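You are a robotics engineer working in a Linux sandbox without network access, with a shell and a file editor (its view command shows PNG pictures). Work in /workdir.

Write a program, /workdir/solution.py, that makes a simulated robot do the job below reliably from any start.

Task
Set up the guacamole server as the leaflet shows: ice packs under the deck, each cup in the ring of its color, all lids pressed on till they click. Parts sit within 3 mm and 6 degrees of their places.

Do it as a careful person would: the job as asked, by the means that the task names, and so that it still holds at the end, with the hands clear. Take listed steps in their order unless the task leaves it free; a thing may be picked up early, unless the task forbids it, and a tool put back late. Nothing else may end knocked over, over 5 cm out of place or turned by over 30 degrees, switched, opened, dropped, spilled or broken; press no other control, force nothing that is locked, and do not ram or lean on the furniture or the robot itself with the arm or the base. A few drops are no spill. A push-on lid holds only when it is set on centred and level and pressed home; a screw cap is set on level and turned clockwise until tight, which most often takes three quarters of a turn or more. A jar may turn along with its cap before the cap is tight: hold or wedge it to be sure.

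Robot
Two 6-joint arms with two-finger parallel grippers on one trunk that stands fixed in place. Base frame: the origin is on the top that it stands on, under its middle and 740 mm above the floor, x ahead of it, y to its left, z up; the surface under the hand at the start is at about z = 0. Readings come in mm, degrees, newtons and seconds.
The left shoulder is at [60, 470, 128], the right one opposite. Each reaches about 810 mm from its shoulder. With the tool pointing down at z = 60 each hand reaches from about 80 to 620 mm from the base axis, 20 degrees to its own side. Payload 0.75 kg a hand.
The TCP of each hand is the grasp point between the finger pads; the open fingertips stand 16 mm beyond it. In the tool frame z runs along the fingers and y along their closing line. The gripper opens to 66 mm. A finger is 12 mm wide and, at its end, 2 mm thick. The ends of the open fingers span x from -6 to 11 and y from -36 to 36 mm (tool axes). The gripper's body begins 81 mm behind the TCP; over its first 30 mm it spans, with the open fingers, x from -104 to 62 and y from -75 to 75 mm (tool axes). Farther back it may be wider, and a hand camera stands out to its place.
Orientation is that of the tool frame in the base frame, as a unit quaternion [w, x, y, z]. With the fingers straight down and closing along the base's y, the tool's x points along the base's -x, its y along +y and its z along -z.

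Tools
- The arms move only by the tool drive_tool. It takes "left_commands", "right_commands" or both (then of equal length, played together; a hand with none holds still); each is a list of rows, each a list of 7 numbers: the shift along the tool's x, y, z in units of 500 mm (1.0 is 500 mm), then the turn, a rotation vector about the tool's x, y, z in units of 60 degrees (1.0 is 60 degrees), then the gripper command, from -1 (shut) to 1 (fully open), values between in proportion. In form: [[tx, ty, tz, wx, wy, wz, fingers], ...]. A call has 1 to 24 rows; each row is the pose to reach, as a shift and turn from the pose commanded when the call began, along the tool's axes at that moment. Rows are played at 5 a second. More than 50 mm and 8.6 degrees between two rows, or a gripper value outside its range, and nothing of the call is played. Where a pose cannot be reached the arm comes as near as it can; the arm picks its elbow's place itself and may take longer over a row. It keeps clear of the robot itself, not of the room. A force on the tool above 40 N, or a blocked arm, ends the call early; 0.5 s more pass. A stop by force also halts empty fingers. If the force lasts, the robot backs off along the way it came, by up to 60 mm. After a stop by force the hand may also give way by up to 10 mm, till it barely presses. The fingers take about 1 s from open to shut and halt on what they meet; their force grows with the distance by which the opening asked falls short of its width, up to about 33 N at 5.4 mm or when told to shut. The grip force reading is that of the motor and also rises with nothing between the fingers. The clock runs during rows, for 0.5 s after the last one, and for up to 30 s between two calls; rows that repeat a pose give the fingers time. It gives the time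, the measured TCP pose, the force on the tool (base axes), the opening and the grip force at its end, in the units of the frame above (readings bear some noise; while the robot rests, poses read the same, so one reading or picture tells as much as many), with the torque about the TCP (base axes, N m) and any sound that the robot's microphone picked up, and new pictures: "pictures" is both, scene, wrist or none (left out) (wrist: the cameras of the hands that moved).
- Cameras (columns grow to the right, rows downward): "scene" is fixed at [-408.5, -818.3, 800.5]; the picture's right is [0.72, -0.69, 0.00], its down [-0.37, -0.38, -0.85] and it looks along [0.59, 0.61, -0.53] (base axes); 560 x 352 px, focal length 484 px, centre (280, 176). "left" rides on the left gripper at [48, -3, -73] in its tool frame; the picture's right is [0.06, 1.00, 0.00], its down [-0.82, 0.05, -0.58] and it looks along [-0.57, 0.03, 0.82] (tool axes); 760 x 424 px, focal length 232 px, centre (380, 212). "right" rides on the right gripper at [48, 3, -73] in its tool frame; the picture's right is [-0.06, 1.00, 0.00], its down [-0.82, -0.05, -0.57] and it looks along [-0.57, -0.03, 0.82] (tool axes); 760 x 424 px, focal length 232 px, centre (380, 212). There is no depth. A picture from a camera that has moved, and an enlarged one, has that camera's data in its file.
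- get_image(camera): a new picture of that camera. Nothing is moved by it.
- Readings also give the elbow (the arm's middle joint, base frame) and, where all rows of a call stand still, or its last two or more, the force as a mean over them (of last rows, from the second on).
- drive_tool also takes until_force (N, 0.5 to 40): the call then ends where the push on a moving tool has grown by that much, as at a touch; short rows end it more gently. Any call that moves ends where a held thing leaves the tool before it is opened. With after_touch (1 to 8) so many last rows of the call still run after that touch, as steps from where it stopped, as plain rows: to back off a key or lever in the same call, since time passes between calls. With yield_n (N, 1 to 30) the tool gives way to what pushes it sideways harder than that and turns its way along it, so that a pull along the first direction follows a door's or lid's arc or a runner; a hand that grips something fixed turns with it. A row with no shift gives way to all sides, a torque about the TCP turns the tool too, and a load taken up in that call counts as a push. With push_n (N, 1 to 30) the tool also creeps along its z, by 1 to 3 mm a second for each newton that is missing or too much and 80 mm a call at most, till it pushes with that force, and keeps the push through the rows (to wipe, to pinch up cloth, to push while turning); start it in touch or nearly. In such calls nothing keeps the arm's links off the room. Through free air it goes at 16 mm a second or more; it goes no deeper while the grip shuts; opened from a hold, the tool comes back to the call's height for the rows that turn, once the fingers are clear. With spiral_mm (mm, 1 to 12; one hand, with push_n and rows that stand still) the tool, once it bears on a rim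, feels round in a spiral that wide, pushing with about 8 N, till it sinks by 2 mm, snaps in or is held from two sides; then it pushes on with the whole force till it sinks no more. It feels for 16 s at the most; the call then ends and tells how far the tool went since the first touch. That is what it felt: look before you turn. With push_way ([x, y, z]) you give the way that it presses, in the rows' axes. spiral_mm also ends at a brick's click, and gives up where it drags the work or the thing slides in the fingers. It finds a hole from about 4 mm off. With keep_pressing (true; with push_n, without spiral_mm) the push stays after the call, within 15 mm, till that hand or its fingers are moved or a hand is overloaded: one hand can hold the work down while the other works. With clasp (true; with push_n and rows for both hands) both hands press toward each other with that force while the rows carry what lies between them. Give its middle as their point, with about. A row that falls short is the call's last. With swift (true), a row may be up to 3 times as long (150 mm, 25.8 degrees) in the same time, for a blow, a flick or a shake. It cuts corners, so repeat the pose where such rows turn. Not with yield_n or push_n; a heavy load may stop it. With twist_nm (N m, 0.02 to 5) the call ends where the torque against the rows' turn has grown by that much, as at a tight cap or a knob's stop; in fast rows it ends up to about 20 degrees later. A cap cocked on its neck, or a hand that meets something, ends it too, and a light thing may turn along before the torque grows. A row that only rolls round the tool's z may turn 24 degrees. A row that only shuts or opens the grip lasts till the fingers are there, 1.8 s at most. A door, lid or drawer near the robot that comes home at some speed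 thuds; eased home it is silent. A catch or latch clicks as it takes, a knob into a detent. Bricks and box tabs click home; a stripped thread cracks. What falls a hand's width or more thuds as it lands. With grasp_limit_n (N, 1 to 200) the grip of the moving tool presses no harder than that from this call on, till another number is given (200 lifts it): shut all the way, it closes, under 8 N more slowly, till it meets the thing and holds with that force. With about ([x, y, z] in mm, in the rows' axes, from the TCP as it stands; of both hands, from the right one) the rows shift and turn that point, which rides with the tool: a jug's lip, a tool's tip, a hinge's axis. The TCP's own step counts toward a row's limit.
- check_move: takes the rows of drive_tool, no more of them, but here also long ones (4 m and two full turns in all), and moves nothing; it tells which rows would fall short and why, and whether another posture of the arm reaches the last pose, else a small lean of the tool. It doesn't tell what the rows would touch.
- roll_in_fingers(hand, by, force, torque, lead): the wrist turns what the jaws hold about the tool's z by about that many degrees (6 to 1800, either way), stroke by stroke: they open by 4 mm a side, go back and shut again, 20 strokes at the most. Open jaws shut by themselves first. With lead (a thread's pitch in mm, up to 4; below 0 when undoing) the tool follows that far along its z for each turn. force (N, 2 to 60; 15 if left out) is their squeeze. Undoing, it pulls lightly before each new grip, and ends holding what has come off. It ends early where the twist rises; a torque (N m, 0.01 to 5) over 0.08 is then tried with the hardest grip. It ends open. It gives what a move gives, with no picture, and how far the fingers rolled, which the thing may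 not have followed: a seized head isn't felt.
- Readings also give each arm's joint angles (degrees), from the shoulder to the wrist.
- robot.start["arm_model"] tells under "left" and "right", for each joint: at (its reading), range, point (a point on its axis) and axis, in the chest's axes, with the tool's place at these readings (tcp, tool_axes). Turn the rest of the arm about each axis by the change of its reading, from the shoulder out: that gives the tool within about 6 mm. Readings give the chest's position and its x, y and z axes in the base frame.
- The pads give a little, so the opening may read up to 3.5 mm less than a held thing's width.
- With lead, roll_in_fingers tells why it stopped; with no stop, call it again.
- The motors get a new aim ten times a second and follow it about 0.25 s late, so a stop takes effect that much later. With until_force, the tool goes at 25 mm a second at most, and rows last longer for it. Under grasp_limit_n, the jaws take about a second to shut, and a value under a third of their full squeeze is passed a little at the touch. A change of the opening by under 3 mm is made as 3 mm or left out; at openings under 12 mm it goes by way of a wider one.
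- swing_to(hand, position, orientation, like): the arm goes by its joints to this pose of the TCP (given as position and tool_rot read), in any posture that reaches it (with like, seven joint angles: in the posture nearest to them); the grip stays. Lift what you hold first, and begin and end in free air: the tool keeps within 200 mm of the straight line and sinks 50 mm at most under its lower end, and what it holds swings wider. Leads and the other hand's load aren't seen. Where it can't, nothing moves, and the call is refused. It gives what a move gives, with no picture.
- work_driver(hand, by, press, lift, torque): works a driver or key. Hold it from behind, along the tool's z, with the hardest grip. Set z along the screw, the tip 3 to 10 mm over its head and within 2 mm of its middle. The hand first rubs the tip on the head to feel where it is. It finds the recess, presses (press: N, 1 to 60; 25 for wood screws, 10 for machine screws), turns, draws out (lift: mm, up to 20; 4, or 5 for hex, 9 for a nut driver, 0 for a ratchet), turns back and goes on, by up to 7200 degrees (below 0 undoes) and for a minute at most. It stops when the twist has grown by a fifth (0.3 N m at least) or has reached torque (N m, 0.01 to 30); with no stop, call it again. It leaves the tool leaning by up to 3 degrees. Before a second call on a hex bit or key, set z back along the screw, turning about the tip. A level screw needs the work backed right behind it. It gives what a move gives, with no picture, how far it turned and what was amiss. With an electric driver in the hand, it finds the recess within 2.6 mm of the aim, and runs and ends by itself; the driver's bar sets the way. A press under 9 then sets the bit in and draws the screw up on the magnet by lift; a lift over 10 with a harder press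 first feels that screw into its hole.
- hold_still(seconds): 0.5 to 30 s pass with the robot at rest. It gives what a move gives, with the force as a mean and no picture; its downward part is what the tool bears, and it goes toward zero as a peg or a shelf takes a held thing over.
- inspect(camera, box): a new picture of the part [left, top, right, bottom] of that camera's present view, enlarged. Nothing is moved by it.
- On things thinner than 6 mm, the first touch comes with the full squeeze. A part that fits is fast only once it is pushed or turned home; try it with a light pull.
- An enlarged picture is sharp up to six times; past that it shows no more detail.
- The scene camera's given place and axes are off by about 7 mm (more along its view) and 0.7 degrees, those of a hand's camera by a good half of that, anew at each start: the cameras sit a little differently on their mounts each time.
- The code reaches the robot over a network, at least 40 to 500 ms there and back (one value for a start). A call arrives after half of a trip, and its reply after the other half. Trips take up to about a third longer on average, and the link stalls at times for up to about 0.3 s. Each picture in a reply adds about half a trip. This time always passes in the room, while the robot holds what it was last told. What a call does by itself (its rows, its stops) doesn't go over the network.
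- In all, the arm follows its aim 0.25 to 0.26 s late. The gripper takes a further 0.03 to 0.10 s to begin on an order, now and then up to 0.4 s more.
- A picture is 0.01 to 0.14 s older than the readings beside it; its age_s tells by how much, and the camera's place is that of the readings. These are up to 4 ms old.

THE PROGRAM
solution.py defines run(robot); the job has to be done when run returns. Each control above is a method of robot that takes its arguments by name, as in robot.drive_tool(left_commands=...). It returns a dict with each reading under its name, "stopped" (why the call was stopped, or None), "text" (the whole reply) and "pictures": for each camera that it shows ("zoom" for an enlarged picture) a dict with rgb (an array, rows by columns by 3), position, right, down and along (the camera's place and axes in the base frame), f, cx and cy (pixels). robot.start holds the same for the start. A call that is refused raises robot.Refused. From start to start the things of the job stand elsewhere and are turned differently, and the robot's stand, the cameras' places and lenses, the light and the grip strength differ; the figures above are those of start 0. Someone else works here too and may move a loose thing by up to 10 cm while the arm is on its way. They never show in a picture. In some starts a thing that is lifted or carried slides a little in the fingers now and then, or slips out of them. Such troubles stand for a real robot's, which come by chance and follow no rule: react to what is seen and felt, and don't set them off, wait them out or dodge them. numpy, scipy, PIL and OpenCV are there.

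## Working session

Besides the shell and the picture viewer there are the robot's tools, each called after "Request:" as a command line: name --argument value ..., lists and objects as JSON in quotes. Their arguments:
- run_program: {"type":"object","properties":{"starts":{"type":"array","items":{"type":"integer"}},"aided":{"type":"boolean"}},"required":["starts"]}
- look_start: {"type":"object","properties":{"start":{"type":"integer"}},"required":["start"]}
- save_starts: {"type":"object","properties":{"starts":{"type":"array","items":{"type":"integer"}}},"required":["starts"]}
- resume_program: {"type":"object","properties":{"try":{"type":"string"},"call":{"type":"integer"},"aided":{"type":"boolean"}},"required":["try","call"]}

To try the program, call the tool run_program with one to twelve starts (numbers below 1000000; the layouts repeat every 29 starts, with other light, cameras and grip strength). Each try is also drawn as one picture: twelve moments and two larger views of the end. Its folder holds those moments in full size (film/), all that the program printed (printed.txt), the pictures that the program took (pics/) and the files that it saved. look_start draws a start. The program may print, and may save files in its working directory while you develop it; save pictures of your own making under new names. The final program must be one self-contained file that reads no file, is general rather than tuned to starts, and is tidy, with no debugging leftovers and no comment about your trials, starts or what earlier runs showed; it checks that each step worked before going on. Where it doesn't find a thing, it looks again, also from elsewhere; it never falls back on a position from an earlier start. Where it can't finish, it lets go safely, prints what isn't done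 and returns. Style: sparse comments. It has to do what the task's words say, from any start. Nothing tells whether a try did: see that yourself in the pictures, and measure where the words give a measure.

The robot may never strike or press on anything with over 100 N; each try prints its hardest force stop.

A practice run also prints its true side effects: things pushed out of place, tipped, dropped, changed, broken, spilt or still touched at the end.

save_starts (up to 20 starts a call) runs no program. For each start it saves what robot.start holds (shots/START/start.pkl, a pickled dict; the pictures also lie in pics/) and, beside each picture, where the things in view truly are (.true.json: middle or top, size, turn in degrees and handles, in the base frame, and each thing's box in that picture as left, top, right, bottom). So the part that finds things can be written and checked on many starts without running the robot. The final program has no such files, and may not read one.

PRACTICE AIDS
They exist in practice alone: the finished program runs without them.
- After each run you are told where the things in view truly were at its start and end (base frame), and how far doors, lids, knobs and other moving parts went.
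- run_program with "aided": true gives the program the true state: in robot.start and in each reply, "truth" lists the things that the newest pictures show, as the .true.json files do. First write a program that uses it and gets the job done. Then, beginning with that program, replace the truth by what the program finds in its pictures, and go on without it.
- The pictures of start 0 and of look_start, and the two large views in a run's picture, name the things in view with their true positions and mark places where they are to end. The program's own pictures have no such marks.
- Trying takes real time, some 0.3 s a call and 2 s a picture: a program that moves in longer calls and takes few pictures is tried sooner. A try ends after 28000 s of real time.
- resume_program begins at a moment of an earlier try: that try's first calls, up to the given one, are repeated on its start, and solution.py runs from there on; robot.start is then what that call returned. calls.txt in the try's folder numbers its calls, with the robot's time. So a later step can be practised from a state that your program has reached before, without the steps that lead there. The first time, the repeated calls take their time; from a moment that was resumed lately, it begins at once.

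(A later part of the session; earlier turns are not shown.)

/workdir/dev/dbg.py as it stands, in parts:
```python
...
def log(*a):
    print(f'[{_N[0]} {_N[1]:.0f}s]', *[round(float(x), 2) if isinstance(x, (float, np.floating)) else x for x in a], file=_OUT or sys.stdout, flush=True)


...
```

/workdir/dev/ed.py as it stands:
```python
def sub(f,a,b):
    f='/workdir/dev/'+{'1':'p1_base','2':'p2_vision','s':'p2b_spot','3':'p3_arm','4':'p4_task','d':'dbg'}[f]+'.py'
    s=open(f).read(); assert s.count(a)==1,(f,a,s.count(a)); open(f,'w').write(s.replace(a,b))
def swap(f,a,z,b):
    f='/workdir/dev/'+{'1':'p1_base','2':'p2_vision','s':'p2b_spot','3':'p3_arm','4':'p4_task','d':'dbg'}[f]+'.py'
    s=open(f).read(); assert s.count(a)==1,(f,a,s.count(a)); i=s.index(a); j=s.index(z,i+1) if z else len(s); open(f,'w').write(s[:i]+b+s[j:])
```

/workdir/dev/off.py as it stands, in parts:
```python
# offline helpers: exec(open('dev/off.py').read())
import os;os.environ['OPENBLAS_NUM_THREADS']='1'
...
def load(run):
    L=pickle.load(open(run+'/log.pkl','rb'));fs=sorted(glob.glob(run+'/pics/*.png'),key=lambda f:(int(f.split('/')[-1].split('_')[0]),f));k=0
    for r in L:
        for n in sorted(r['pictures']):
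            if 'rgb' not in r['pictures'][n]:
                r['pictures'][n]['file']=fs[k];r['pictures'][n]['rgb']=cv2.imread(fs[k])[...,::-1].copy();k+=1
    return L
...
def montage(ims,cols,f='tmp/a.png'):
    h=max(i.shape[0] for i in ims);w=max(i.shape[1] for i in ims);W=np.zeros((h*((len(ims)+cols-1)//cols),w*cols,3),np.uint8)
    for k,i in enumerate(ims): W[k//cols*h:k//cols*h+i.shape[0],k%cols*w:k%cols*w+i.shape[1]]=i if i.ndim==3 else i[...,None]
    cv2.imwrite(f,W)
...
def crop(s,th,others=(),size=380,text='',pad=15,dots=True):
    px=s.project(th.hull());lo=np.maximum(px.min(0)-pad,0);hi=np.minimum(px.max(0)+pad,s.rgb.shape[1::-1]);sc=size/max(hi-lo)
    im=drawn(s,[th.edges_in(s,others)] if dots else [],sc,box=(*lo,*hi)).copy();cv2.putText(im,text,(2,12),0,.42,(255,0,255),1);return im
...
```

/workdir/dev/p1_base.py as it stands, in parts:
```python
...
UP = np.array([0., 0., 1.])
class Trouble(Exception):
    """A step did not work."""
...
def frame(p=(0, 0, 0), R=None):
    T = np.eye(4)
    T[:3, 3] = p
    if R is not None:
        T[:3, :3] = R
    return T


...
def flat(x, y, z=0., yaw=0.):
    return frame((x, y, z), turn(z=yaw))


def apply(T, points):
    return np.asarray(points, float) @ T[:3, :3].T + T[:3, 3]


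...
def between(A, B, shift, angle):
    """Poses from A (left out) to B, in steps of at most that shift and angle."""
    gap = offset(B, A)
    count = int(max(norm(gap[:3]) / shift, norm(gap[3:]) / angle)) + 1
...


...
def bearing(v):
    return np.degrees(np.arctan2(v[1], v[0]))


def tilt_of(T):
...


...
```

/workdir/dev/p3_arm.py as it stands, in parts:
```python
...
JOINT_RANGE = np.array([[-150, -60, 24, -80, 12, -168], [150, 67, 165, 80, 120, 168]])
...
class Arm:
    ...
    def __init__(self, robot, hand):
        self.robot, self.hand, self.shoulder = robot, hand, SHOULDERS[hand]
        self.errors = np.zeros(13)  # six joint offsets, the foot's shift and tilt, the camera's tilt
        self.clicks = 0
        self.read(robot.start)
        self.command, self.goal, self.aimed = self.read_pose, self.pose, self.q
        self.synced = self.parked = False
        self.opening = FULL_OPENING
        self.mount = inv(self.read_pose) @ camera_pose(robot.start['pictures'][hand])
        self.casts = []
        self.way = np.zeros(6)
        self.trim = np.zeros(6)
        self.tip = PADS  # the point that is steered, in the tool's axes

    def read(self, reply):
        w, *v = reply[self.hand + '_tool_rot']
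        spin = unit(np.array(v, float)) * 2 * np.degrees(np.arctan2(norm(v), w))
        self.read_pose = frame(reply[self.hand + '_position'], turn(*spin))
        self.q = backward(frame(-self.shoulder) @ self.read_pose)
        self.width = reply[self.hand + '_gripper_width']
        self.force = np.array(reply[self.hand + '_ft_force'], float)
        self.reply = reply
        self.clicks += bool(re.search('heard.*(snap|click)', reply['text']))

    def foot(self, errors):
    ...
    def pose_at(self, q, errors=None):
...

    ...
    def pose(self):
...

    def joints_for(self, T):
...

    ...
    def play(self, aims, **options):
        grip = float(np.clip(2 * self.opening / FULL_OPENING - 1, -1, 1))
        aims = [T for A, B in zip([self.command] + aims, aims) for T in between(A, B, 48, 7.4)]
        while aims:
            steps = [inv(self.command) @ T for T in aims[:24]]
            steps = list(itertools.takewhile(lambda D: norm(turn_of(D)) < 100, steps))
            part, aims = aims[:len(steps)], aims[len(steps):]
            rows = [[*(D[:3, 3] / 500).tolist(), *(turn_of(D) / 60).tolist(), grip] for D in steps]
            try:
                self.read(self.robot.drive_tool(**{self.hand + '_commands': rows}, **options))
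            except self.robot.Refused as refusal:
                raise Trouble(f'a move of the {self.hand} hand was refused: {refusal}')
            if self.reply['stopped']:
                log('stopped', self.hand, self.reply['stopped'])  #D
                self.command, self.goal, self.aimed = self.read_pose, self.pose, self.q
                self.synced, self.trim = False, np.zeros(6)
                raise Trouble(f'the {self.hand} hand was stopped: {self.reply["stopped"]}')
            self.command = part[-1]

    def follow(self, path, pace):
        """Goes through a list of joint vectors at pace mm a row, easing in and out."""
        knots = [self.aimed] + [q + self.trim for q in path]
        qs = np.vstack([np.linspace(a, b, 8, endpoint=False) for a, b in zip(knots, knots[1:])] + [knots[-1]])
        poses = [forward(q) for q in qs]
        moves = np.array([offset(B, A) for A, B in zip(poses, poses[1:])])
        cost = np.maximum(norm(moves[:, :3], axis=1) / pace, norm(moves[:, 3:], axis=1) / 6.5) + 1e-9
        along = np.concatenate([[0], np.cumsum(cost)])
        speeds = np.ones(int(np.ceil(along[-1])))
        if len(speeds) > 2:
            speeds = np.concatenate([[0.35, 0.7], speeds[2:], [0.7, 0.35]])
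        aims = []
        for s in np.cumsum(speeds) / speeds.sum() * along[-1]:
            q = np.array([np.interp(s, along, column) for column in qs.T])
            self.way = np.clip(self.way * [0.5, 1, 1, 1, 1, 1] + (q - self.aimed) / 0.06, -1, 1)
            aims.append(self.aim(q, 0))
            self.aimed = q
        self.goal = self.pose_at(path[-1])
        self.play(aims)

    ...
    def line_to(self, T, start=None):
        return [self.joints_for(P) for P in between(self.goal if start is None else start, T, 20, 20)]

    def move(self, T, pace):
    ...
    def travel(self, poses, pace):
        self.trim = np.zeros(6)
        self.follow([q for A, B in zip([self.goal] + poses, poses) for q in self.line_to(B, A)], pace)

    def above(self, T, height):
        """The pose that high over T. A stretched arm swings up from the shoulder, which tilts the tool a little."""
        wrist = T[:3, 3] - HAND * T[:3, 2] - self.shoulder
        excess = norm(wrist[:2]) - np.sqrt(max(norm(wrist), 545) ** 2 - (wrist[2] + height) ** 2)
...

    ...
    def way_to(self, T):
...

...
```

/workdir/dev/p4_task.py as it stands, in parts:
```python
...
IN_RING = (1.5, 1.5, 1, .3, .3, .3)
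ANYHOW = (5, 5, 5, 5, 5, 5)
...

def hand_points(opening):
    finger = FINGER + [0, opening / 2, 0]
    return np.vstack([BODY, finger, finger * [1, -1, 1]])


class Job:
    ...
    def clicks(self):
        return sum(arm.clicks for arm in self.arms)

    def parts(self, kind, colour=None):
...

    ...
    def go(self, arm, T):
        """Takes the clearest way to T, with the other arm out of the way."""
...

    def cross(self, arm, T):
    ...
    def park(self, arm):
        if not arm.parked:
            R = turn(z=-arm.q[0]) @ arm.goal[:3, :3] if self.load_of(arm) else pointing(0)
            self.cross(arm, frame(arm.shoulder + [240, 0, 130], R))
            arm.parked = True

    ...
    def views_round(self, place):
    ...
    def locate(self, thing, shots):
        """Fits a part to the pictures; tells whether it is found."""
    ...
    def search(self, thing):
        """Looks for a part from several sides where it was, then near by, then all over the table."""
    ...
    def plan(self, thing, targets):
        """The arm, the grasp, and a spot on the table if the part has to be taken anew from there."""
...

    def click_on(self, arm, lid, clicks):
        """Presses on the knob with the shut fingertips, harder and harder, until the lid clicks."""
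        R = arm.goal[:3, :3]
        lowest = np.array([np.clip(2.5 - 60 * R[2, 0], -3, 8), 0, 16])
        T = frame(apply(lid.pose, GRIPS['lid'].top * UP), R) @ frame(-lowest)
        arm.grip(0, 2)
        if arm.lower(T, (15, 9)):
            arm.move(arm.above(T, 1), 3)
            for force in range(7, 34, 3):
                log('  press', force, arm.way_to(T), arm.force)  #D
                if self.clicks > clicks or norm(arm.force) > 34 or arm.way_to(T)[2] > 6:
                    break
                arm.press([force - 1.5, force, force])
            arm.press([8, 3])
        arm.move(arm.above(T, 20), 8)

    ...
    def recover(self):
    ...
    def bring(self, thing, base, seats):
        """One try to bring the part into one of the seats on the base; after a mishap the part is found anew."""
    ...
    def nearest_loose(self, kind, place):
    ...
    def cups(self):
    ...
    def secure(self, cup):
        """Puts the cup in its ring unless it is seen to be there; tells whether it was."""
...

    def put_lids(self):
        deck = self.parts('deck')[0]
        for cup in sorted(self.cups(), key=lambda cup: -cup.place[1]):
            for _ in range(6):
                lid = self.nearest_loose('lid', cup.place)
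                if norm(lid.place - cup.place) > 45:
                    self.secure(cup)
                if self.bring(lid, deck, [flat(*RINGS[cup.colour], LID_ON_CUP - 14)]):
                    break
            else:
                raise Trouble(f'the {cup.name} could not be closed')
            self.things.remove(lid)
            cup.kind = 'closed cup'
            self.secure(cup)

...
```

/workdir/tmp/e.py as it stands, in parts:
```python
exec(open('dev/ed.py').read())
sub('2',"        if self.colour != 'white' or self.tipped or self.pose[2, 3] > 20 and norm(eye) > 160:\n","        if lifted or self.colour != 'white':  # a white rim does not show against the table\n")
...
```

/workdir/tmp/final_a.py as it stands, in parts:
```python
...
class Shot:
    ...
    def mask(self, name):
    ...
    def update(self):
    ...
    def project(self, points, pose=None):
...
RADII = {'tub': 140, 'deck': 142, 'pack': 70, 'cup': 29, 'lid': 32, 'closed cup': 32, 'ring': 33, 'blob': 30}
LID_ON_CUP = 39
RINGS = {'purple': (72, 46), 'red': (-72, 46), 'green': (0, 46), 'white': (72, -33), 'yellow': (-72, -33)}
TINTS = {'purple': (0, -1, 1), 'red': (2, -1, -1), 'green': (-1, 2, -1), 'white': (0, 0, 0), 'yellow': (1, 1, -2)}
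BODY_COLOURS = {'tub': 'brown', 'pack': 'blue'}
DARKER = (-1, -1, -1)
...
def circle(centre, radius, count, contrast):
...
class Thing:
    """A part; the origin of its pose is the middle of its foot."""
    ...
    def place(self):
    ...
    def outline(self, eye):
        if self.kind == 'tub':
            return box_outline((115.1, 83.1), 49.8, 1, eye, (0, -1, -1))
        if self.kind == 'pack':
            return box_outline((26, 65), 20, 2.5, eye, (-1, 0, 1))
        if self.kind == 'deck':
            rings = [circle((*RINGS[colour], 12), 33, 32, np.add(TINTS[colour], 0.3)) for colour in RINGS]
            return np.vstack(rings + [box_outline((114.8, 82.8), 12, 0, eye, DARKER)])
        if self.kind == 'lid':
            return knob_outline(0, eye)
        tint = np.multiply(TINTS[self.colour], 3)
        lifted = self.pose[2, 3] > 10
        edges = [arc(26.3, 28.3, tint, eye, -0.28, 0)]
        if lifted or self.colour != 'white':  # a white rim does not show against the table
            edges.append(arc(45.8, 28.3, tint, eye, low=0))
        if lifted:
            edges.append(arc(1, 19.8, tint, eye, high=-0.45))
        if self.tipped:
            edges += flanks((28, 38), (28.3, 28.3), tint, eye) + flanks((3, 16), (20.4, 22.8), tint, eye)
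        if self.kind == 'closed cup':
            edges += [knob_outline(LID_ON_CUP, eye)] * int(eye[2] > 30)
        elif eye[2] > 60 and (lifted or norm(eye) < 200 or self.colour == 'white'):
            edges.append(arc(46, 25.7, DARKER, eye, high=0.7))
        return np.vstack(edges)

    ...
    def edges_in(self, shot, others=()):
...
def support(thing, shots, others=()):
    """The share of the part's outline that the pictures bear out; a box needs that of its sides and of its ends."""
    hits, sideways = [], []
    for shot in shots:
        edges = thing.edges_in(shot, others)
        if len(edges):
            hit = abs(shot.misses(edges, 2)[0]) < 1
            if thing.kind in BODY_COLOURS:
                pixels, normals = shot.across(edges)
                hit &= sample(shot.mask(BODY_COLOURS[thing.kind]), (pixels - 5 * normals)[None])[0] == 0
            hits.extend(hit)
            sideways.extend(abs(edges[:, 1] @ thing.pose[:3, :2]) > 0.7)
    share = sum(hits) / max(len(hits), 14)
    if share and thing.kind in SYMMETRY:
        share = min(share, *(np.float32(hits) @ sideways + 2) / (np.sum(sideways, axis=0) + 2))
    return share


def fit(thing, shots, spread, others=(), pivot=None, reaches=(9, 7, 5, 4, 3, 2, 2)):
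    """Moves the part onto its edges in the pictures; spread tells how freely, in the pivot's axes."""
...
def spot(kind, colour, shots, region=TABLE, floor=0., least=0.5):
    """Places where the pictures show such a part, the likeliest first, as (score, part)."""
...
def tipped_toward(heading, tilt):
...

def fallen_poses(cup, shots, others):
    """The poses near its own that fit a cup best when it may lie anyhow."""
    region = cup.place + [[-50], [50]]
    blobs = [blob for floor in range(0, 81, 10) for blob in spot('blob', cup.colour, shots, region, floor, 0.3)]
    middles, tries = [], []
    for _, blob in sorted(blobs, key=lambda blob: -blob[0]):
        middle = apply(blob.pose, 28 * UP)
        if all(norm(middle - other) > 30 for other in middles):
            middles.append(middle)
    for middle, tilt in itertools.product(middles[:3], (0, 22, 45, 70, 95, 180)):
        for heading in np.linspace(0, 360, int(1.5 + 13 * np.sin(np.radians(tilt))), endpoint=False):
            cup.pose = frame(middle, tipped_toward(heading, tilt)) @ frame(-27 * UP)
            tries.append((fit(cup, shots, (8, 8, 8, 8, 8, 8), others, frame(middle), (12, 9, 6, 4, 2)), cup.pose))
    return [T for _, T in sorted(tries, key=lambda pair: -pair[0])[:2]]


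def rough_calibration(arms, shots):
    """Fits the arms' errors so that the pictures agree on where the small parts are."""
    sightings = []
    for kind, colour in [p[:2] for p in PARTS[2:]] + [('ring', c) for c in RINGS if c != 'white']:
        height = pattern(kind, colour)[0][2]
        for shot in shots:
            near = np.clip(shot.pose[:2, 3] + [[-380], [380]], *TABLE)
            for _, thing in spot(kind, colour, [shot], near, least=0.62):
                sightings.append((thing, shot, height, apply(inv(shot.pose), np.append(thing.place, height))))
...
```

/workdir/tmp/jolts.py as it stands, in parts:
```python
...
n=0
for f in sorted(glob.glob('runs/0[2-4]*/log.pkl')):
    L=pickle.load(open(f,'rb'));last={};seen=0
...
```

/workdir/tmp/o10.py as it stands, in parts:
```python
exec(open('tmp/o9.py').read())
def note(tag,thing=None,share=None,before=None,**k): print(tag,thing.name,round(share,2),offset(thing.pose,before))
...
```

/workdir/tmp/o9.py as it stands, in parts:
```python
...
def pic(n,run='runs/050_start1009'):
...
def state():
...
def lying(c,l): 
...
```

View /workdir/tmp/a.png

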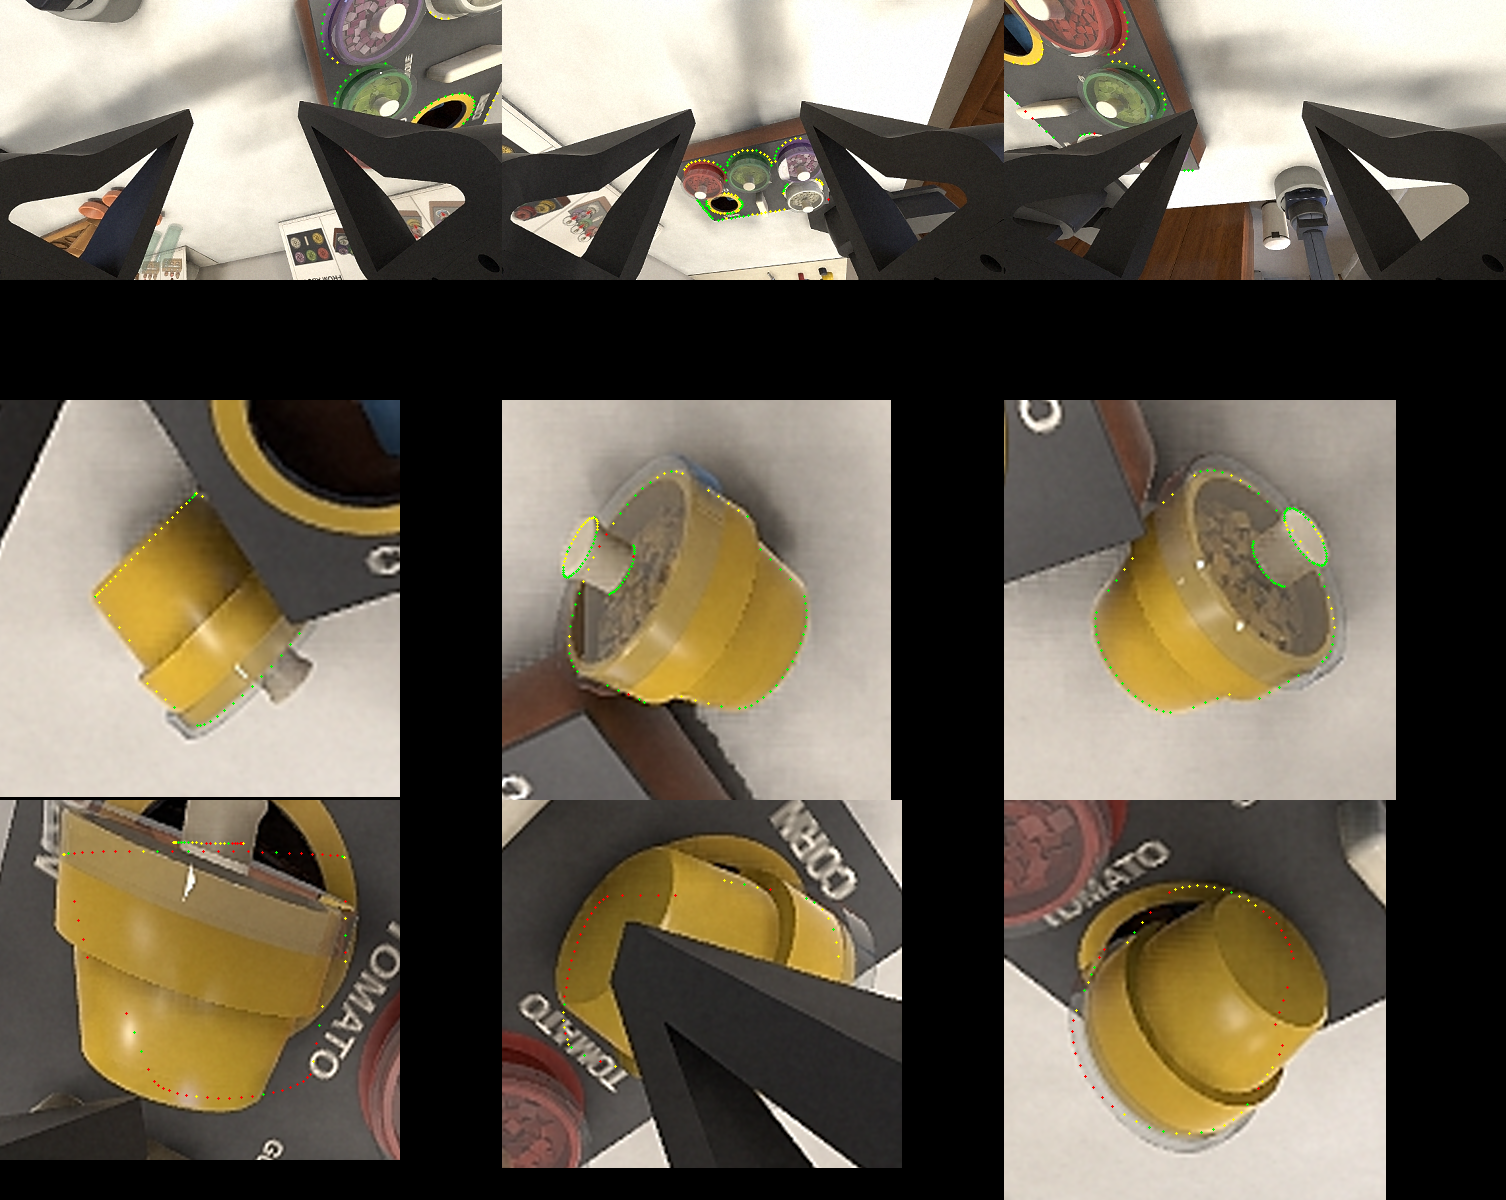

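```bash
cd /workdir; cat runs/*/log.txt | grep -o "TEXT.*" | sed 's/[0-9.]\+/N/g' | sort | uniq -c | sort -rn | head; python - <<'EOF'
import pickle
L=pickle.load(open('runs/062_start1009/log.pkl','rb'))
m=L[0]['arm_model']['left']
print([ (j.get('at'),j.get('range')) for j in (m['joints'] if 'joints' in m else m.values()) if isinstance(j,dict)], list(m.keys()))
EOF
cat > solution.py <<'EOF'
def run(robot):
    print('\n'.join(l for l in robot.start['text'].split('\n') if not l.startswith(('right_', 'chest'))), robot.start['stopped'])
EOF
```

```text
    303 TEXT heard: snap
      7 TEXT stops so far: N, the hardest at N N
      3 TEXT heard: thud
[] ['at', 'range', 'point', 'axis', 'slides', 'tcp', 'tool_axes']
```

Request:
resume_program --try "050_start1009" --call 600

```text
start 1009: the program ran to its end; ended at 1207 s after 0 calls; force stops 0; side effects: server white lid is still touched; picture: runs/064_start1009/film.png
truly, at the start (base frame, mm): ice tub middle [235.0, 244.0, 25.0], turned 176.0 degrees; ice pack middle [511.0, 483.0, 10.0], turned -135.0 degrees; ice pack middle [439.0, 299.0, 10.0], turned 26.0 degrees; cup deck middle [308.0, 558.0, 18.0], turned 0.0 degrees; green cup middle [539.0, -82.0, 23.0], turned 76.0 degrees; red cup middle [420.0, -53.0, 23.0], turned 109.0 degrees; purple cup middle [134.0, -263.0, 23.0], turned -142.0 degrees; yellow cup middle [482.0, -173.0, 23.0], turned -66.0 degrees; white cup middle [218.0, 27.0, 23.0], turned -11.0 degrees; cup lid middle [333.0, 48.0, 11.0], turned 115.0 degrees; cup lid middle [123.0, -137.0, 11.0], turned 45.0 degrees; cup lid middle [289.0, -189.0, 11.0], turned -6.0 degrees; cup lid middle [384.0, -163.0, 11.0], turned 91.0 degrees; cup lid middle [457.0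, 102.0, 11.0], turned 137.0 degrees; tall glass middle [427.0, -380.0, 45.0], turned -90.0 degrees; tall glass middle [342.0, -380.0, 45.0], turned -90.0 degrees
truly, at the end (base frame, mm): ice tub middle [236.0, 238.0, 25.0], turned 178.0 degrees; cup deck middle [236.0, 238.0, 61.0], turned 178.0 degrees; green cup middle [234.0, 193.0, 51.0], turned -76.0 degrees; red cup middle [305.0, 190.0, 51.0], turned 147.0 degrees; purple cup middle [163.0, 196.0, 51.0], turned 68.0 degrees; yellow cup middle [302.0, 406.0, 176.0], turned -143.0 degrees; white cup middle [166.0, 273.0, 51.0], turned -37.0 degrees; cup lid middle [166.0, 273.0, 78.0], turned 95.0 degrees; cup lid middle [163.0, 196.0, 78.0], turned 70.0 degrees; cup lid middle [234.0, 193.0, 78.0], turned 3.0 degrees; cup lid middle [305.0, 190.0, 78.0], turned 148.0 degrees; cup lid middle [303.0, 398.0, 202.0], turned 24.0 degrees; tall glass middle [342.0, -380.0, 45.0], turned -90.0 degrees; sprouting rack middle [317.0, -570.0, 41.0], turned -90.0 degrees; pit collar middle [254.0, -380.0, 12.0], turned -90.0 degrees; tall glass middle [427.0, -380.0, 45.0], turned -90.0 degrees
time_s: 1207.1
left_position: [302.4, 399.0, 217.9]
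left_tool_rot: [-0.432, 0.432, 0.746, 0.265]
left_ft_force: [6.4, -3.8, -2.1]
left_wrist_torque: [-0.07, -0.21, -0.12]
left_gripper_width: 11.5
left_grasp_force: 33.2
left_joint angles: [34.6, 10.2, 0.0, 98.8, -29.1, 125.3, -30.3]
left_elbow: [152.1, 405.9, 413.0]
left hand out of reach, approached as far as the arm can: row 8 (row 8: joint 5 at its end (1 is at the shoulder); short by 9.0 mm and 2.0 degrees)
left joints allow a turn about the tool's z of: [140.0, -200.0] None
```

```bash
cd /workdir; cat > tmp/o11.py <<'EOF'
exec(open('dev/off.py').read())
Q=[];short=0
for f in sorted(glob.glob('runs/04[0-6]*/log.pkl')):
    L=pickle.load(open(f,'rb'))
    for r in L:
        short+='out of reach' in r['text']
        for h in('left','right'):
            if h+'_joint angles' in r: Q.append(r[h+'_joint angles'])
print(L[0]['arm_model']['left']['range'],short);Q=np.array(Q);print(Q.min(0),Q.max(0));print(np.percentile(Q,[.1,99.9],axis=0))
import collections,re
C=collections.Counter()
for f in sorted(glob.glob('runs/0[2-4]*/log.pkl')):
    for r in pickle.load(open(f,'rb')):
        for l in r['text'].split('\n'): C[re.sub(r'-?[\d.]+','N',l)[:90]]+=1
for k,v in C.most_common(): 
    if v<2000: print(v,k)
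EOF
python tmp/o11.py; cat dev/p1_base.py | head -40
```

```text
[[-175.0, 175.0], [-104.0, 70.0], [0.0, 0.0], [2.0, 178.0], [-175.0, 175.0], [-105.0, 126.0], [-175.0, 175.0]] 0
[ -20.   -47.     0.    12.9  -30.8   14.5 -156.8] [102.7  57.2   0.  153.2  68.9 118.7 152.7]
[[  -7.2   -30.      0.     24.74  -25.1    25.17 -155.3 ]
 [  95.6    53.63    0.    149.5    24.16  113.4   150.9 ]]
290 heard: snap
8 stopped in row N (left hand): the held thing left the tool; the commanded pose is now the 
5 stopped in row N (right hand): the held thing left the tool; the commanded pose is now the
4 stopped in row N (right hand): the force on the tool passed its limit at N N (the readings
3 heard: thud
"""Sets up the guacamole server: ice packs, deck, cups and lids, in the leaflet's order.

Lengths are in mm, angles in degrees, poses are 4 x 4 matrices in the base frame.
"""
import collections
import functools
import itertools
import re

import cv2
import numpy as np
from numpy.linalg import inv, norm
from scipy import ndimage

UP = np.array([0., 0., 1.])


class Trouble(Exception):
    """A step did not work."""


# ---------------------------------------------------------------- geometry

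def frame(p=(0, 0, 0), R=None):
    T = np.eye(4)
    T[:3, 3] = p
    if R is not None:
        T[:3, :3] = R
    return T


def turn(x=0., y=0., z=0.):
    return cv2.Rodrigues(np.radians([float(x), y, z]))[0]


def turn_of(T):
    R = T[:3, :3]
    v = np.array([R[2, 1] - R[1, 2], R[0, 2] - R[2, 0], R[1, 0] - R[0, 1]]) / 2
    return v / max(norm(v), 1e-12) * np.degrees(np.arctan2(norm(v), (np.trace(R) - 1) / 2))
```

```bash
cd /workdir; cat > tmp/e1.py <<'EOF'
exec(open('dev/ed.py').read())
sub('3',"        self.clicks = 0\n","        self.heard = collections.Counter()\n")
sub('3',"        self.clicks += bool(re.search('heard.*(snap|click)', reply['text']))\n",
"        for sounds in re.findall('heard.*', reply['text']):\n            self.heard.update(re.findall('snap|click|pop', sounds))\n")
swap('3',"            if self.reply['stopped']:\n","    def follow(",'''            if self.reply['stopped']:
                self.abort(f'was stopped: {self.reply["stopped"]}')
            if 'out of reach' in self.reply['text']:
                self.abort('fell short')
            self.command = part[-1]

    def abort(self, why):
        log('stopped', self.hand, why)  #D
        self.command, self.goal, self.aimed = self.read_pose, self.pose, self.q
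        self.synced, self.trim = False, np.zeros(6)
        raise Trouble(f'the {self.hand} hand {why}')

''')
sub('3',"        return [self.joints_for(P) for P in between(self.goal if start is None else start, T, 20, 20)]\n",
"        poses = between(self.goal if start is None else start, T, 20, 20)\n        return [np.clip(self.joints_for(P), JOINT_RANGE[0] - 2, JOINT_RANGE[1] + 2) for P in poses]\n")
sub('3',"for q in self.line_to(B, A)], pace)\n","""for q in self.line_to(B, A)], pace)
        log('     arrived', norm(self.way_to(self.goal)), 'ODD' * int(norm(self.way_to(self.goal)) > 9))  #D
        if norm(self.way_to(self.goal)) > 20:
            self.abort('did not get there')
""")
sub('4',"        return sum(arm.clicks for arm in self.arms)\n",'''        return sum(arm.heard['snap'] + arm.heard['click'] for arm in self.arms)

    @property
    def all_latched(self):
        """A lid clicks as it goes home and pops as it comes off."""
        return self.clicks - sum(arm.heard['pop'] for arm in self.arms) >= len(RINGS)
''')
sub('4',"            self.cross(arm, frame(arm.shoulder + [240, 0, 130], R))\n",
"            q = arm.joints_for(frame(arm.shoulder + [240, 0, 130], R))\n            self.cross(arm, arm.pose_at(np.clip(q, *JOINT_RANGE)))\n")
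sub('4',"    def click_on(self, arm, lid, clicks):\n","    def click_on(self, arm, lid, clicks, most=31):\n")
sub('4',"range(7, 34, 3)","range(7, most + 1, 3)")
swap('4',"    def put_lids(self):\n","def run(robot)",'''    def close(self, cup):
        for _ in range(6):
            lid = self.nearest_loose('lid', cup.place)
            if norm(lid.place - cup.place) > 45 or cup.pose[2, 3] < 20:
                self.secure(cup)
            if self.bring(lid, self.parts('deck')[0], [flat(*RINGS[cup.colour], LID_ON_CUP - 14)]):
                break
        else:
            raise Trouble(f'the {cup.name} could not be closed')
        self.things.remove(lid)
        cup.kind = 'closed cup'

    def put_lids(self):
        for cup in sorted(self.cups(), key=lambda cup: -cup.place[1]):
            self.close(cup)
            self.secure(cup)

    def has_lid(self, cup):
        share = fit(lid_of(cup), self.views_round(cup.place), IN_RING, reaches=(4, 3, 2, 2))
        log('has lid', cup.name, share)  #D
        return share > 0.45

    def close_again(self, cup):
        """Presses the lid home once more, or fetches it if it has left the cup."""
        if not self.has_lid(cup):
            lid, cup.kind = lid_of(cup), 'cup'
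            self.search(cup)
            if not self.has_lid(cup):
                print(f'The lid has come off the {cup.name}.')
                self.things.append(lid)
                self.search(lid)
                return self.close(cup)
            cup.kind = 'closed cup'
        self.secure(cup)
        arm, grasp, _ = self.plan(cup, [cup.pose])
        arm.opening = 0
        try:
            self.go(arm, arm.above(cup.pose @ grasp, 30))
            self.click_on(arm, lid_of(cup), self.clicks, 25)
        except Trouble as trouble:
            print('While pressing:', trouble)
            self.recover()

    def review(self):
        for _ in range(4):
            for cup in self.cups():
                if not self.all_latched:
                    self.close_again(cup)
            if all(self.secure(cup) for cup in self.cups()) and self.all_latched:
                return
        raise Trouble('not all cups stay closed and in their rings')


''')
sub('4',"def hand_points(opening):","def lid_of(cup):\n    return Thing('lid', cup.pose @ frame(LID_ON_CUP * UP))\n\n\ndef hand_points(opening):")
EOF
python tmp/e1.py; cat > tmp/o12.py <<'EOF'
exec(open('tmp/o9.py').read())
def note(tag,thing=None,share=None,before=None,job=None,**k):
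    if share>.42: print('  ',tag,round(share,2),apply(G@thing.pose,23*UP).round(),round(tilt_of(thing.pose)),round(bearing(thing.pose[:3,2])),[len(thing.edges_in(s,job.things)) for s in S])
def log(*a): print('  ',str(a[-1])[:260])
ims=[]
for ns,p in (((616,618,621),(311,269,28)),((623,626,630),(388,315,0)),((635,637,640),(395,295,0)),((675,678,680),(309,264,0)),((683,686,688),(309,264,0)),((694,697,699),(300,264,0)),((704,707,709),(300,264,0)),((719,723,725),(290,264,0)),((790,793,795),None)):
    job,deck,cup=state();S=[pic(n) for n in ns]
    p=p or (*spot('blob','yellow',S)[0][1].place,0)
    cup.pose=flat(*p,0);t=time.time();print(ns)
    print(job.locate(cup,S),round(time.time()-t,1))
EOF
python tmp/o12.py; grep -c fallen runs/*/log.txt | grep -v ':0'
```

```text
(616, 618, 621)
   []
False 0.8
(623, 626, 630)
   [(0.51, array([391., 310.,  23.]), 60, 107), (0.42, array([393., 310.,  24.]), 40, 148), (0.4, array([394., 310.,  26.]), 89, 127), (0.39, array([394., 311.,  24.]), 63, 138), (0.39, array([391., 310.,  24.]), 41, 104), (0.38, array([394., 312.,  23.]), 65, 17
   locate2 0.52 [386. 315.  23.] 60 107 [113, 112, 109]
True 8.9
(635, 637, 640)
   [(0.38, array([394., 310.,  31.]), 94, 119), (0.38, array([393., 310.,  22.]), 37, 145), (0.37, array([392., 309.,  21.]), 61, 111), (0.36, array([396., 310.,  21.]), 62, 141), (0.35, array([392., 309.,  24.]), 42, 106), (0.33, array([394., 312.,  58.]), 96, 1
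False 8.6
(675, 678, 680)
   [(0.31, array([291., 267.,  72.]), 74, 1), (0.31, array([301., 267.,  72.]), 22, -149), (0.31, array([285., 267.,  52.]), 97, 25), (0.31, array([316., 256., 108.]), 67, 87), (0.3, array([297., 269.,  77.]), 70, -90), (0.3, array([292., 271.,  48.]), 41, 114), 
False 10.0
(683, 686, 688)
   [(0.61, array([320., 267.,  26.]), 70, 171), (0.57, array([321., 261.,  31.]), 94, -2), (0.57, array([317., 260.,  20.]), 66, 179), (0.52, array([322., 271.,  23.]), 45, -45), (0.46, array([315., 258.,  21.]), 75, 45), (0.45, array([314., 272.,  20.]), 72, -22
   locate2 0.65 [316. 271.  25.] 70 172 [65, 17, 27]
True 9.7
(694, 697, 699)
   [(0.55, array([318., 270.,  30.]), 71, -117), (0.52, array([317., 272.,  36.]), 83, -116), (0.49, array([317., 271.,  25.]), 66, -87), (0.48, array([314., 268.,  36.]), 71, 31), (0.42, array([315., 272.,  31.]), 86, -126), (0.41, array([311., 278.,  37.]), 106
   locate2 0.54 [314. 274.  30.] 71 -118 [20, 27, 20]
True 10.7
(704, 707, 709)
   [(0.55, array([318., 269.,  33.]), 72, -120), (0.47, array([309., 278.,  34.]), 104, -79), (0.44, array([313., 268.,  29.]), 74, -7), (0.43, array([318., 266.,  31.]), 57, 111), (0.42, array([315., 271.,  35.]), 78, -115), (0.42, array([314., 269.,  26.]), 67,
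   locate2 0.68 [315. 271.  33.] 72 -123 [22, 25, 19]
True 11.1
(719, 723, 725)
   [(0.44, array([317., 263.,  21.]), 66, 139), (0.43, array([317., 269.,  24.]), 42, -69), (0.42, array([317., 268.,  61.]), 102, 143), (0.41, array([314., 273.,  22.]), 33, -172), (0.41, array([313., 274.,  30.]), 72, -27), (0.4, array([322., 267.,  32.]), 84, 
   locate2 0.42 [312. 273.  23.] 42 -67 [63, 61, 41]
   locate2 0.43 [313. 272.  23.] 41 -69 [64, 62, 40]
False 10.7
(790, 793, 795)
   [(0.76, array([488., 602.,  27.]), 79, 54), (0.59, array([488., 603.,  28.]), 72, 56), (0.37, array([489., 601.,  24.]), 45, 72), (0.37, array([488., 608.,  24.]), 94, -49), (0.36, array([488., 605.,  28.]), 90, -22), (0.36, array([495., 601.,  24.]), 73, 160)
   locate2 0.74 [481. 608.  27.] 78 54 [131, 64, 132]
True 4.6
runs/023_start0/log.txt:2
runs/024_start22/log.txt:2
runs/025_start10/log.txt:1
runs/025_start11/log.txt:1
runs/025_start36/log.txt:1
runs/025_start38/log.txt:1
runs/042_start43/log.txt:1
runs/046_start78/log.txt:2
runs/063_start1009/log.txt:2
```

```bash
cd /workdir; grep -c "def close_again" dev/p4_task.py; cat > tmp/e2.py <<'EOF'
exec(open('dev/ed.py').read())
sub('2',"        lifted = self.pose[2, 3] > 10\n","        lifted = self.pose[2, 3] > 10 or self.tipped\n")
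swap('s',"def fallen_poses(","def rough_calibration(",'''def colour_match(cup, shots):
    """How well the cup's colour fills its outline in the pictures and ends there."""
    rims = [apply(cup.pose, circle(z * UP, radius, 16, DARKER)[:, 0]) for z, radius in CUP_PROFILE]
    score = 0
    for shot in shots:
        body = np.zeros_like(shot.free)
        for part in (rims[:2], rims[2:]):
            corners = np.clip(shot.project(np.vstack(part)), -9000, 9000)
            cv2.fillConvexPoly(body, cv2.convexHull(corners.round().astype(np.int32)), 1)
        body &= shot.free
        right = np.count_nonzero(body & shot.mask(cup.colour.replace('white', 'pale')))
        score += 3 * right - 2 * np.count_nonzero(body)
    return score


def fallen_poses(cup, shots, others):
    """The poses near its own that fit a cup best when it may lie anyhow."""
    def lay(numbers):
        cup.pose = frame(numbers[:3], tipped_toward(*numbers[3:])) @ frame(-27 * UP)
        return cup

    def climb(numbers):
        for size in (12, 6, 3, 1.5):
            steps = size * np.vstack([np.zeros(5), np.eye(5), -np.eye(5)]) * [1, 1, 1, 3, 3]
            for _ in range(5):
                numbers = max(numbers + steps, key=lambda near: colour_match(lay(near), shots))
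        return numbers

    region = cup.place + [[-50], [50]]
    blobs = [blob for floor in range(0, 81, 10) for blob in spot('blob', cup.colour, shots, region, floor, 0.3)]
    middles, tries = [], []
    for _, blob in sorted(blobs, key=lambda blob: -blob[0]):
        middle = apply(blob.pose, 28 * UP)
        if all(norm(middle - other) > 30 for other in middles):
            middles.append(middle)
    for middle, tilt in itertools.product(middles[:3], (0, 22, 45, 70, 95, 130, 180)):
        headings = np.linspace(0, 360, int(1.5 + 13 * np.sin(np.radians(tilt))), endpoint=False)
        starts = [np.append(middle, [heading, tilt]) for heading in headings]
        starts.append(climb(max(starts, key=lambda start: colour_match(lay(start), shots))))
        for start in starts:
            tries.append((fit(lay(start), shots, [8] * 6, others, frame(start[:3]), (9, 6, 4, 3, 2)), cup.pose))
    log('fallen', [(round(s, 2), b.pose[:3, 3]) for s, b in blobs][:8], [(round(s, 2), apply(T, 23 * UP).round(), round(tilt_of(T)), round(bearing(T[:3, 2]))) for s, T in sorted(tries, key=lambda pair: -pair[0])[:8]])  #D
    return [T for _, T in sorted(tries, key=lambda pair: -pair[0])[:2]]


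''')
sub('2',"LID_ON_CUP = 39\n","LID_ON_CUP = 39\nCUP_PROFILE = [(0, 19.8), (26, 24.5), (26.3, 28.3), (46, 28.3)]  # height and radius\n")
sub('2',"    share = sum(hits) / max(len(hits), 14)\n","    least = 55 * min(len(shots), 3) if thing.colour and thing.tipped and not thing.base else 14\n    share = sum(hits) / max(len(hits), least)\n")
EOF
cp -r dev tmp/dev_before_e2; python tmp/e2.py; python tmp/o12.py
```

```text
1
(616, 618, 621)
   []
False 0.6
(623, 626, 630)
   [(0.43, array([393., 310.,  24.]), 39, 147), (0.41, array([391., 315.,  29.]), 97, -105), (0.4, array([396., 310.,  26.]), 68, 142), (0.4, array([395., 310.,  30.]), 90, 131), (0.38, array([393., 308.,  24.]), 99, 103), (0.38, array([391., 306.,  13.]), 82, -2
   locate2 0.44 [385. 314.  24.] 35 141 [104, 106, 90]
False 11.0
(635, 637, 640)
   [(0.37, array([393., 310.,  23.]), 38, 144), (0.36, array([394., 315.,  57.]), 66, 138), (0.35, array([394., 310.,  31.]), 95, 123), (0.35, array([392., 309.,  24.]), 41, 106), (0.34, array([392., 307.,  22.]), 64, 109), (0.33, array([394., 313.,  58.]), 96, 1
False 10.8
(675, 678, 680)
   [(0.7, array([300., 265.,  78.]), 96, 12), (0.7, array([300., 265.,  78.]), 95, 12), (0.7, array([300., 265.,  78.]), 95, 12), (0.67, array([299., 265.,  78.]), 96, 10), (0.66, array([300., 265.,  78.]), 96, 11), (0.37, array([303., 264.,  65.]), 16, 138), (0.
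   locate2 0.68 [295. 269.  78.] 96 12 [128, 40, 62]
True 12.3
(683, 686, 688)
   [(0.65, array([300., 265.,  77.]), 95, 11), (0.65, array([300., 265.,  77.]), 95, 11), (0.5, array([322., 261.,  31.]), 68, 177), (0.44, array([302., 265.,  74.]), 101, -3), (0.41, array([301., 267.,  80.]), 54, -95), (0.41, array([308., 266.,  78.]), 147, -16
   locate2 0.63 [296. 269.  77.] 95 12 [132, 62, 62]
True 15.4
(694, 697, 699)
   [(0.47, array([317., 271.,  25.]), 66, -86), (0.39, array([304., 270.,  72.]), 41, -102), (0.39, array([297., 269.,  86.]), 87, 5), (0.39, array([299., 266.,  76.]), 102, 15), (0.39, array([316., 270.,  24.]), 43, -111), (0.38, array([308., 270.,  25.]), 46, -
   locate2 0.45 [315. 275.  25.] 66 -90 [52, 64, 30]
   locate2 0.44 [314. 275.  25.] 65 -89 [54, 65, 30]
False 16.1
(704, 707, 709)
   [(0.64, array([300., 266.,  77.]), 95, 10), (0.63, array([300., 266.,  77.]), 95, 10), (0.47, array([309., 266.,  77.]), 122, -165), (0.41, array([315., 271.,  26.]), 44, -104), (0.39, array([307., 261.,  59.]), 77, 110), (0.37, array([309., 270.,  25.]), 47, 
   locate2 0.68 [296. 269.  77.] 95 11 [131, 64, 51]
True 16.1
(719, 723, 725)
   [(0.45, array([319., 269.,  23.]), 40, -75), (0.43, array([310., 274.,  62.]), 92, -55), (0.41, array([302., 260.,  87.]), 89, 27), (0.38, array([310., 271.,  58.]), 70, 2), (0.37, array([304., 264.,  85.]), 67, -80), (0.37, array([311., 270.,  61.]), 95, 50),
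   locate2 0.44 [316. 273.  23.] 40 -77 [65, 67, 47]
   locate2 0.44 [317. 272.  22.] 37 -80 [64, 65, 41]
   locate2 0.42 [306. 278.  62.] 92 -55 [52, 46, 118]
False 16.0
(790, 793, 795)
   [(0.81, array([488., 602.,  27.]), 79, 54), (0.76, array([488., 603.,  27.]), 77, 54), (0.76, array([488., 603.,  27.]), 78, 54), (0.74, array([488., 603.,  27.]), 78, 54), (0.72, array([489., 603.,  28.]), 76, 55), (0.47, array([494., 607.,  26.]), 119, -122)
   locate2 0.85 [481. 608.  27.] 79 54 [131, 64, 60]
True 9.0
```

```bash
cd /workdir; cat > tmp/o13.py <<'EOF'
exec(open('tmp/o9.py').read())
job,deck,cup=state();ims=[]
for ns,T in (((623,626,630),lying((386,317,27),(376,340,34))),((719,723,725),lying((301,264,77),(324,277,77)))):
    S=[pic(n) for n in ns];cup.pose=T;print(fit(cup,S,ANYHOW,job.things,reaches=(5,4,3,2,2)),apply(cup.pose,27*UP),tilt_of(cup.pose),bearing(cup.pose[:3,2]),colour_match(cup,S));T=cup.pose
    for s in S:
        s.rgb=np.where(s.mask('yellow')[...,None]>0,s.rgb*[.3,.3,0]+[0,0,200],s.rgb).astype(np.uint8);ims.append(crop(s,cup,job.things,330))
    rng=np.random.default_rng(0)
    for reaches in ((9,6,4,3,2),(12,9,6,4,2),(16,12,12,9,9,6,6,4,3,2)):
      for spread in (8,30):
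        out=[]
        for k in range(14):
            m=apply(T,27*UP)+rng.normal(0,2.5,3);cup.pose=frame(m,tipped_toward(bearing(T[:3,2])+rng.uniform(-14,14),tilt_of(T)+rng.uniform(-10,10)))@frame(-27*UP)
            out.append(fit(cup,S,[8]*3+[spread]*3,job.things,frame(m),reaches))
        print(reaches,spread,np.sort(out))
montage(ims,3)
EOF
python tmp/o13.py
```

```text
0.8084415584415584 [388.7  316.77  28.75] 75.86148289683355 111.39181401779582 -2561
(9, 6, 4, 3, 2) 8 [0.46 0.5  0.55 0.74 0.79 0.79 0.8  0.8  0.8  0.8  0.81 0.81 0.81 0.82]
(9, 6, 4, 3, 2) 30 [0.41 0.49 0.65 0.76 0.76 0.77 0.78 0.79 0.79 0.8  0.8  0.8  0.81 0.81]
(12, 9, 6, 4, 2) 8 [0.44 0.52 0.52 0.55 0.79 0.8  0.8  0.8  0.8  0.8  0.81 0.81 0.81 0.82]
(12, 9, 6, 4, 2) 30 [0.53 0.61 0.78 0.78 0.79 0.79 0.8  0.8  0.8  0.8  0.81 0.81 0.81 0.83]
(16, 12, 12, 9, 9, 6, 6, 4, 3, 2) 8 [0.79 0.8  0.8  0.8  0.8  0.8  0.8  0.81 0.81 0.81 0.81 0.81 0.81 0.81]
(16, 12, 12, 9, 9, 6, 6, 4, 3, 2) 30 [0.78 0.78 0.8  0.8  0.8  0.8  0.8  0.8  0.81 0.81 0.81 0.82 0.82 0.82]
0.5975609756097561 [307.87 262.79  77.3 ] 91.87350167776505 30.375505167581885 6437
(9, 6, 4, 3, 2) 8 [0.32 0.39 0.41 0.47 0.47 0.48 0.55 0.55 0.56 0.57 0.58 0.59 0.6  0.61]
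(9, 6, 4, 3, 2) 30 [0.32 0.33 0.33 0.33 0.33 0.36 0.37 0.38 0.5  0.52 0.52 0.56 0.56 0.61]
(12, 9, 6, 4, 2) 8 [0.28 0.29 0.43 0.45 0.45 0.52 0.52 0.53 0.54 0.55 0.56 0.56 0.57 0.57]
(12, 9, 6, 4, 2) 30 [0.26 0.28 0.37 0.38 0.44 0.45 0.46 0.47 0.5  0.53 0.53 0.54 0.59 0.61]
(16, 12, 12, 9, 9, 6, 6, 4, 3, 2) 8 [0.39 0.44 0.55 0.56 0.56 0.56 0.57 0.57 0.57 0.57 0.58 0.58 0.59 0.6 ]
(16, 12, 12, 9, 9, 6, 6, 4, 3, 2) 30 [0.38 0.38 0.46 0.49 0.53 0.55 0.55 0.57 0.58 0.59 0.59 0.6  0.6  0.61]
```

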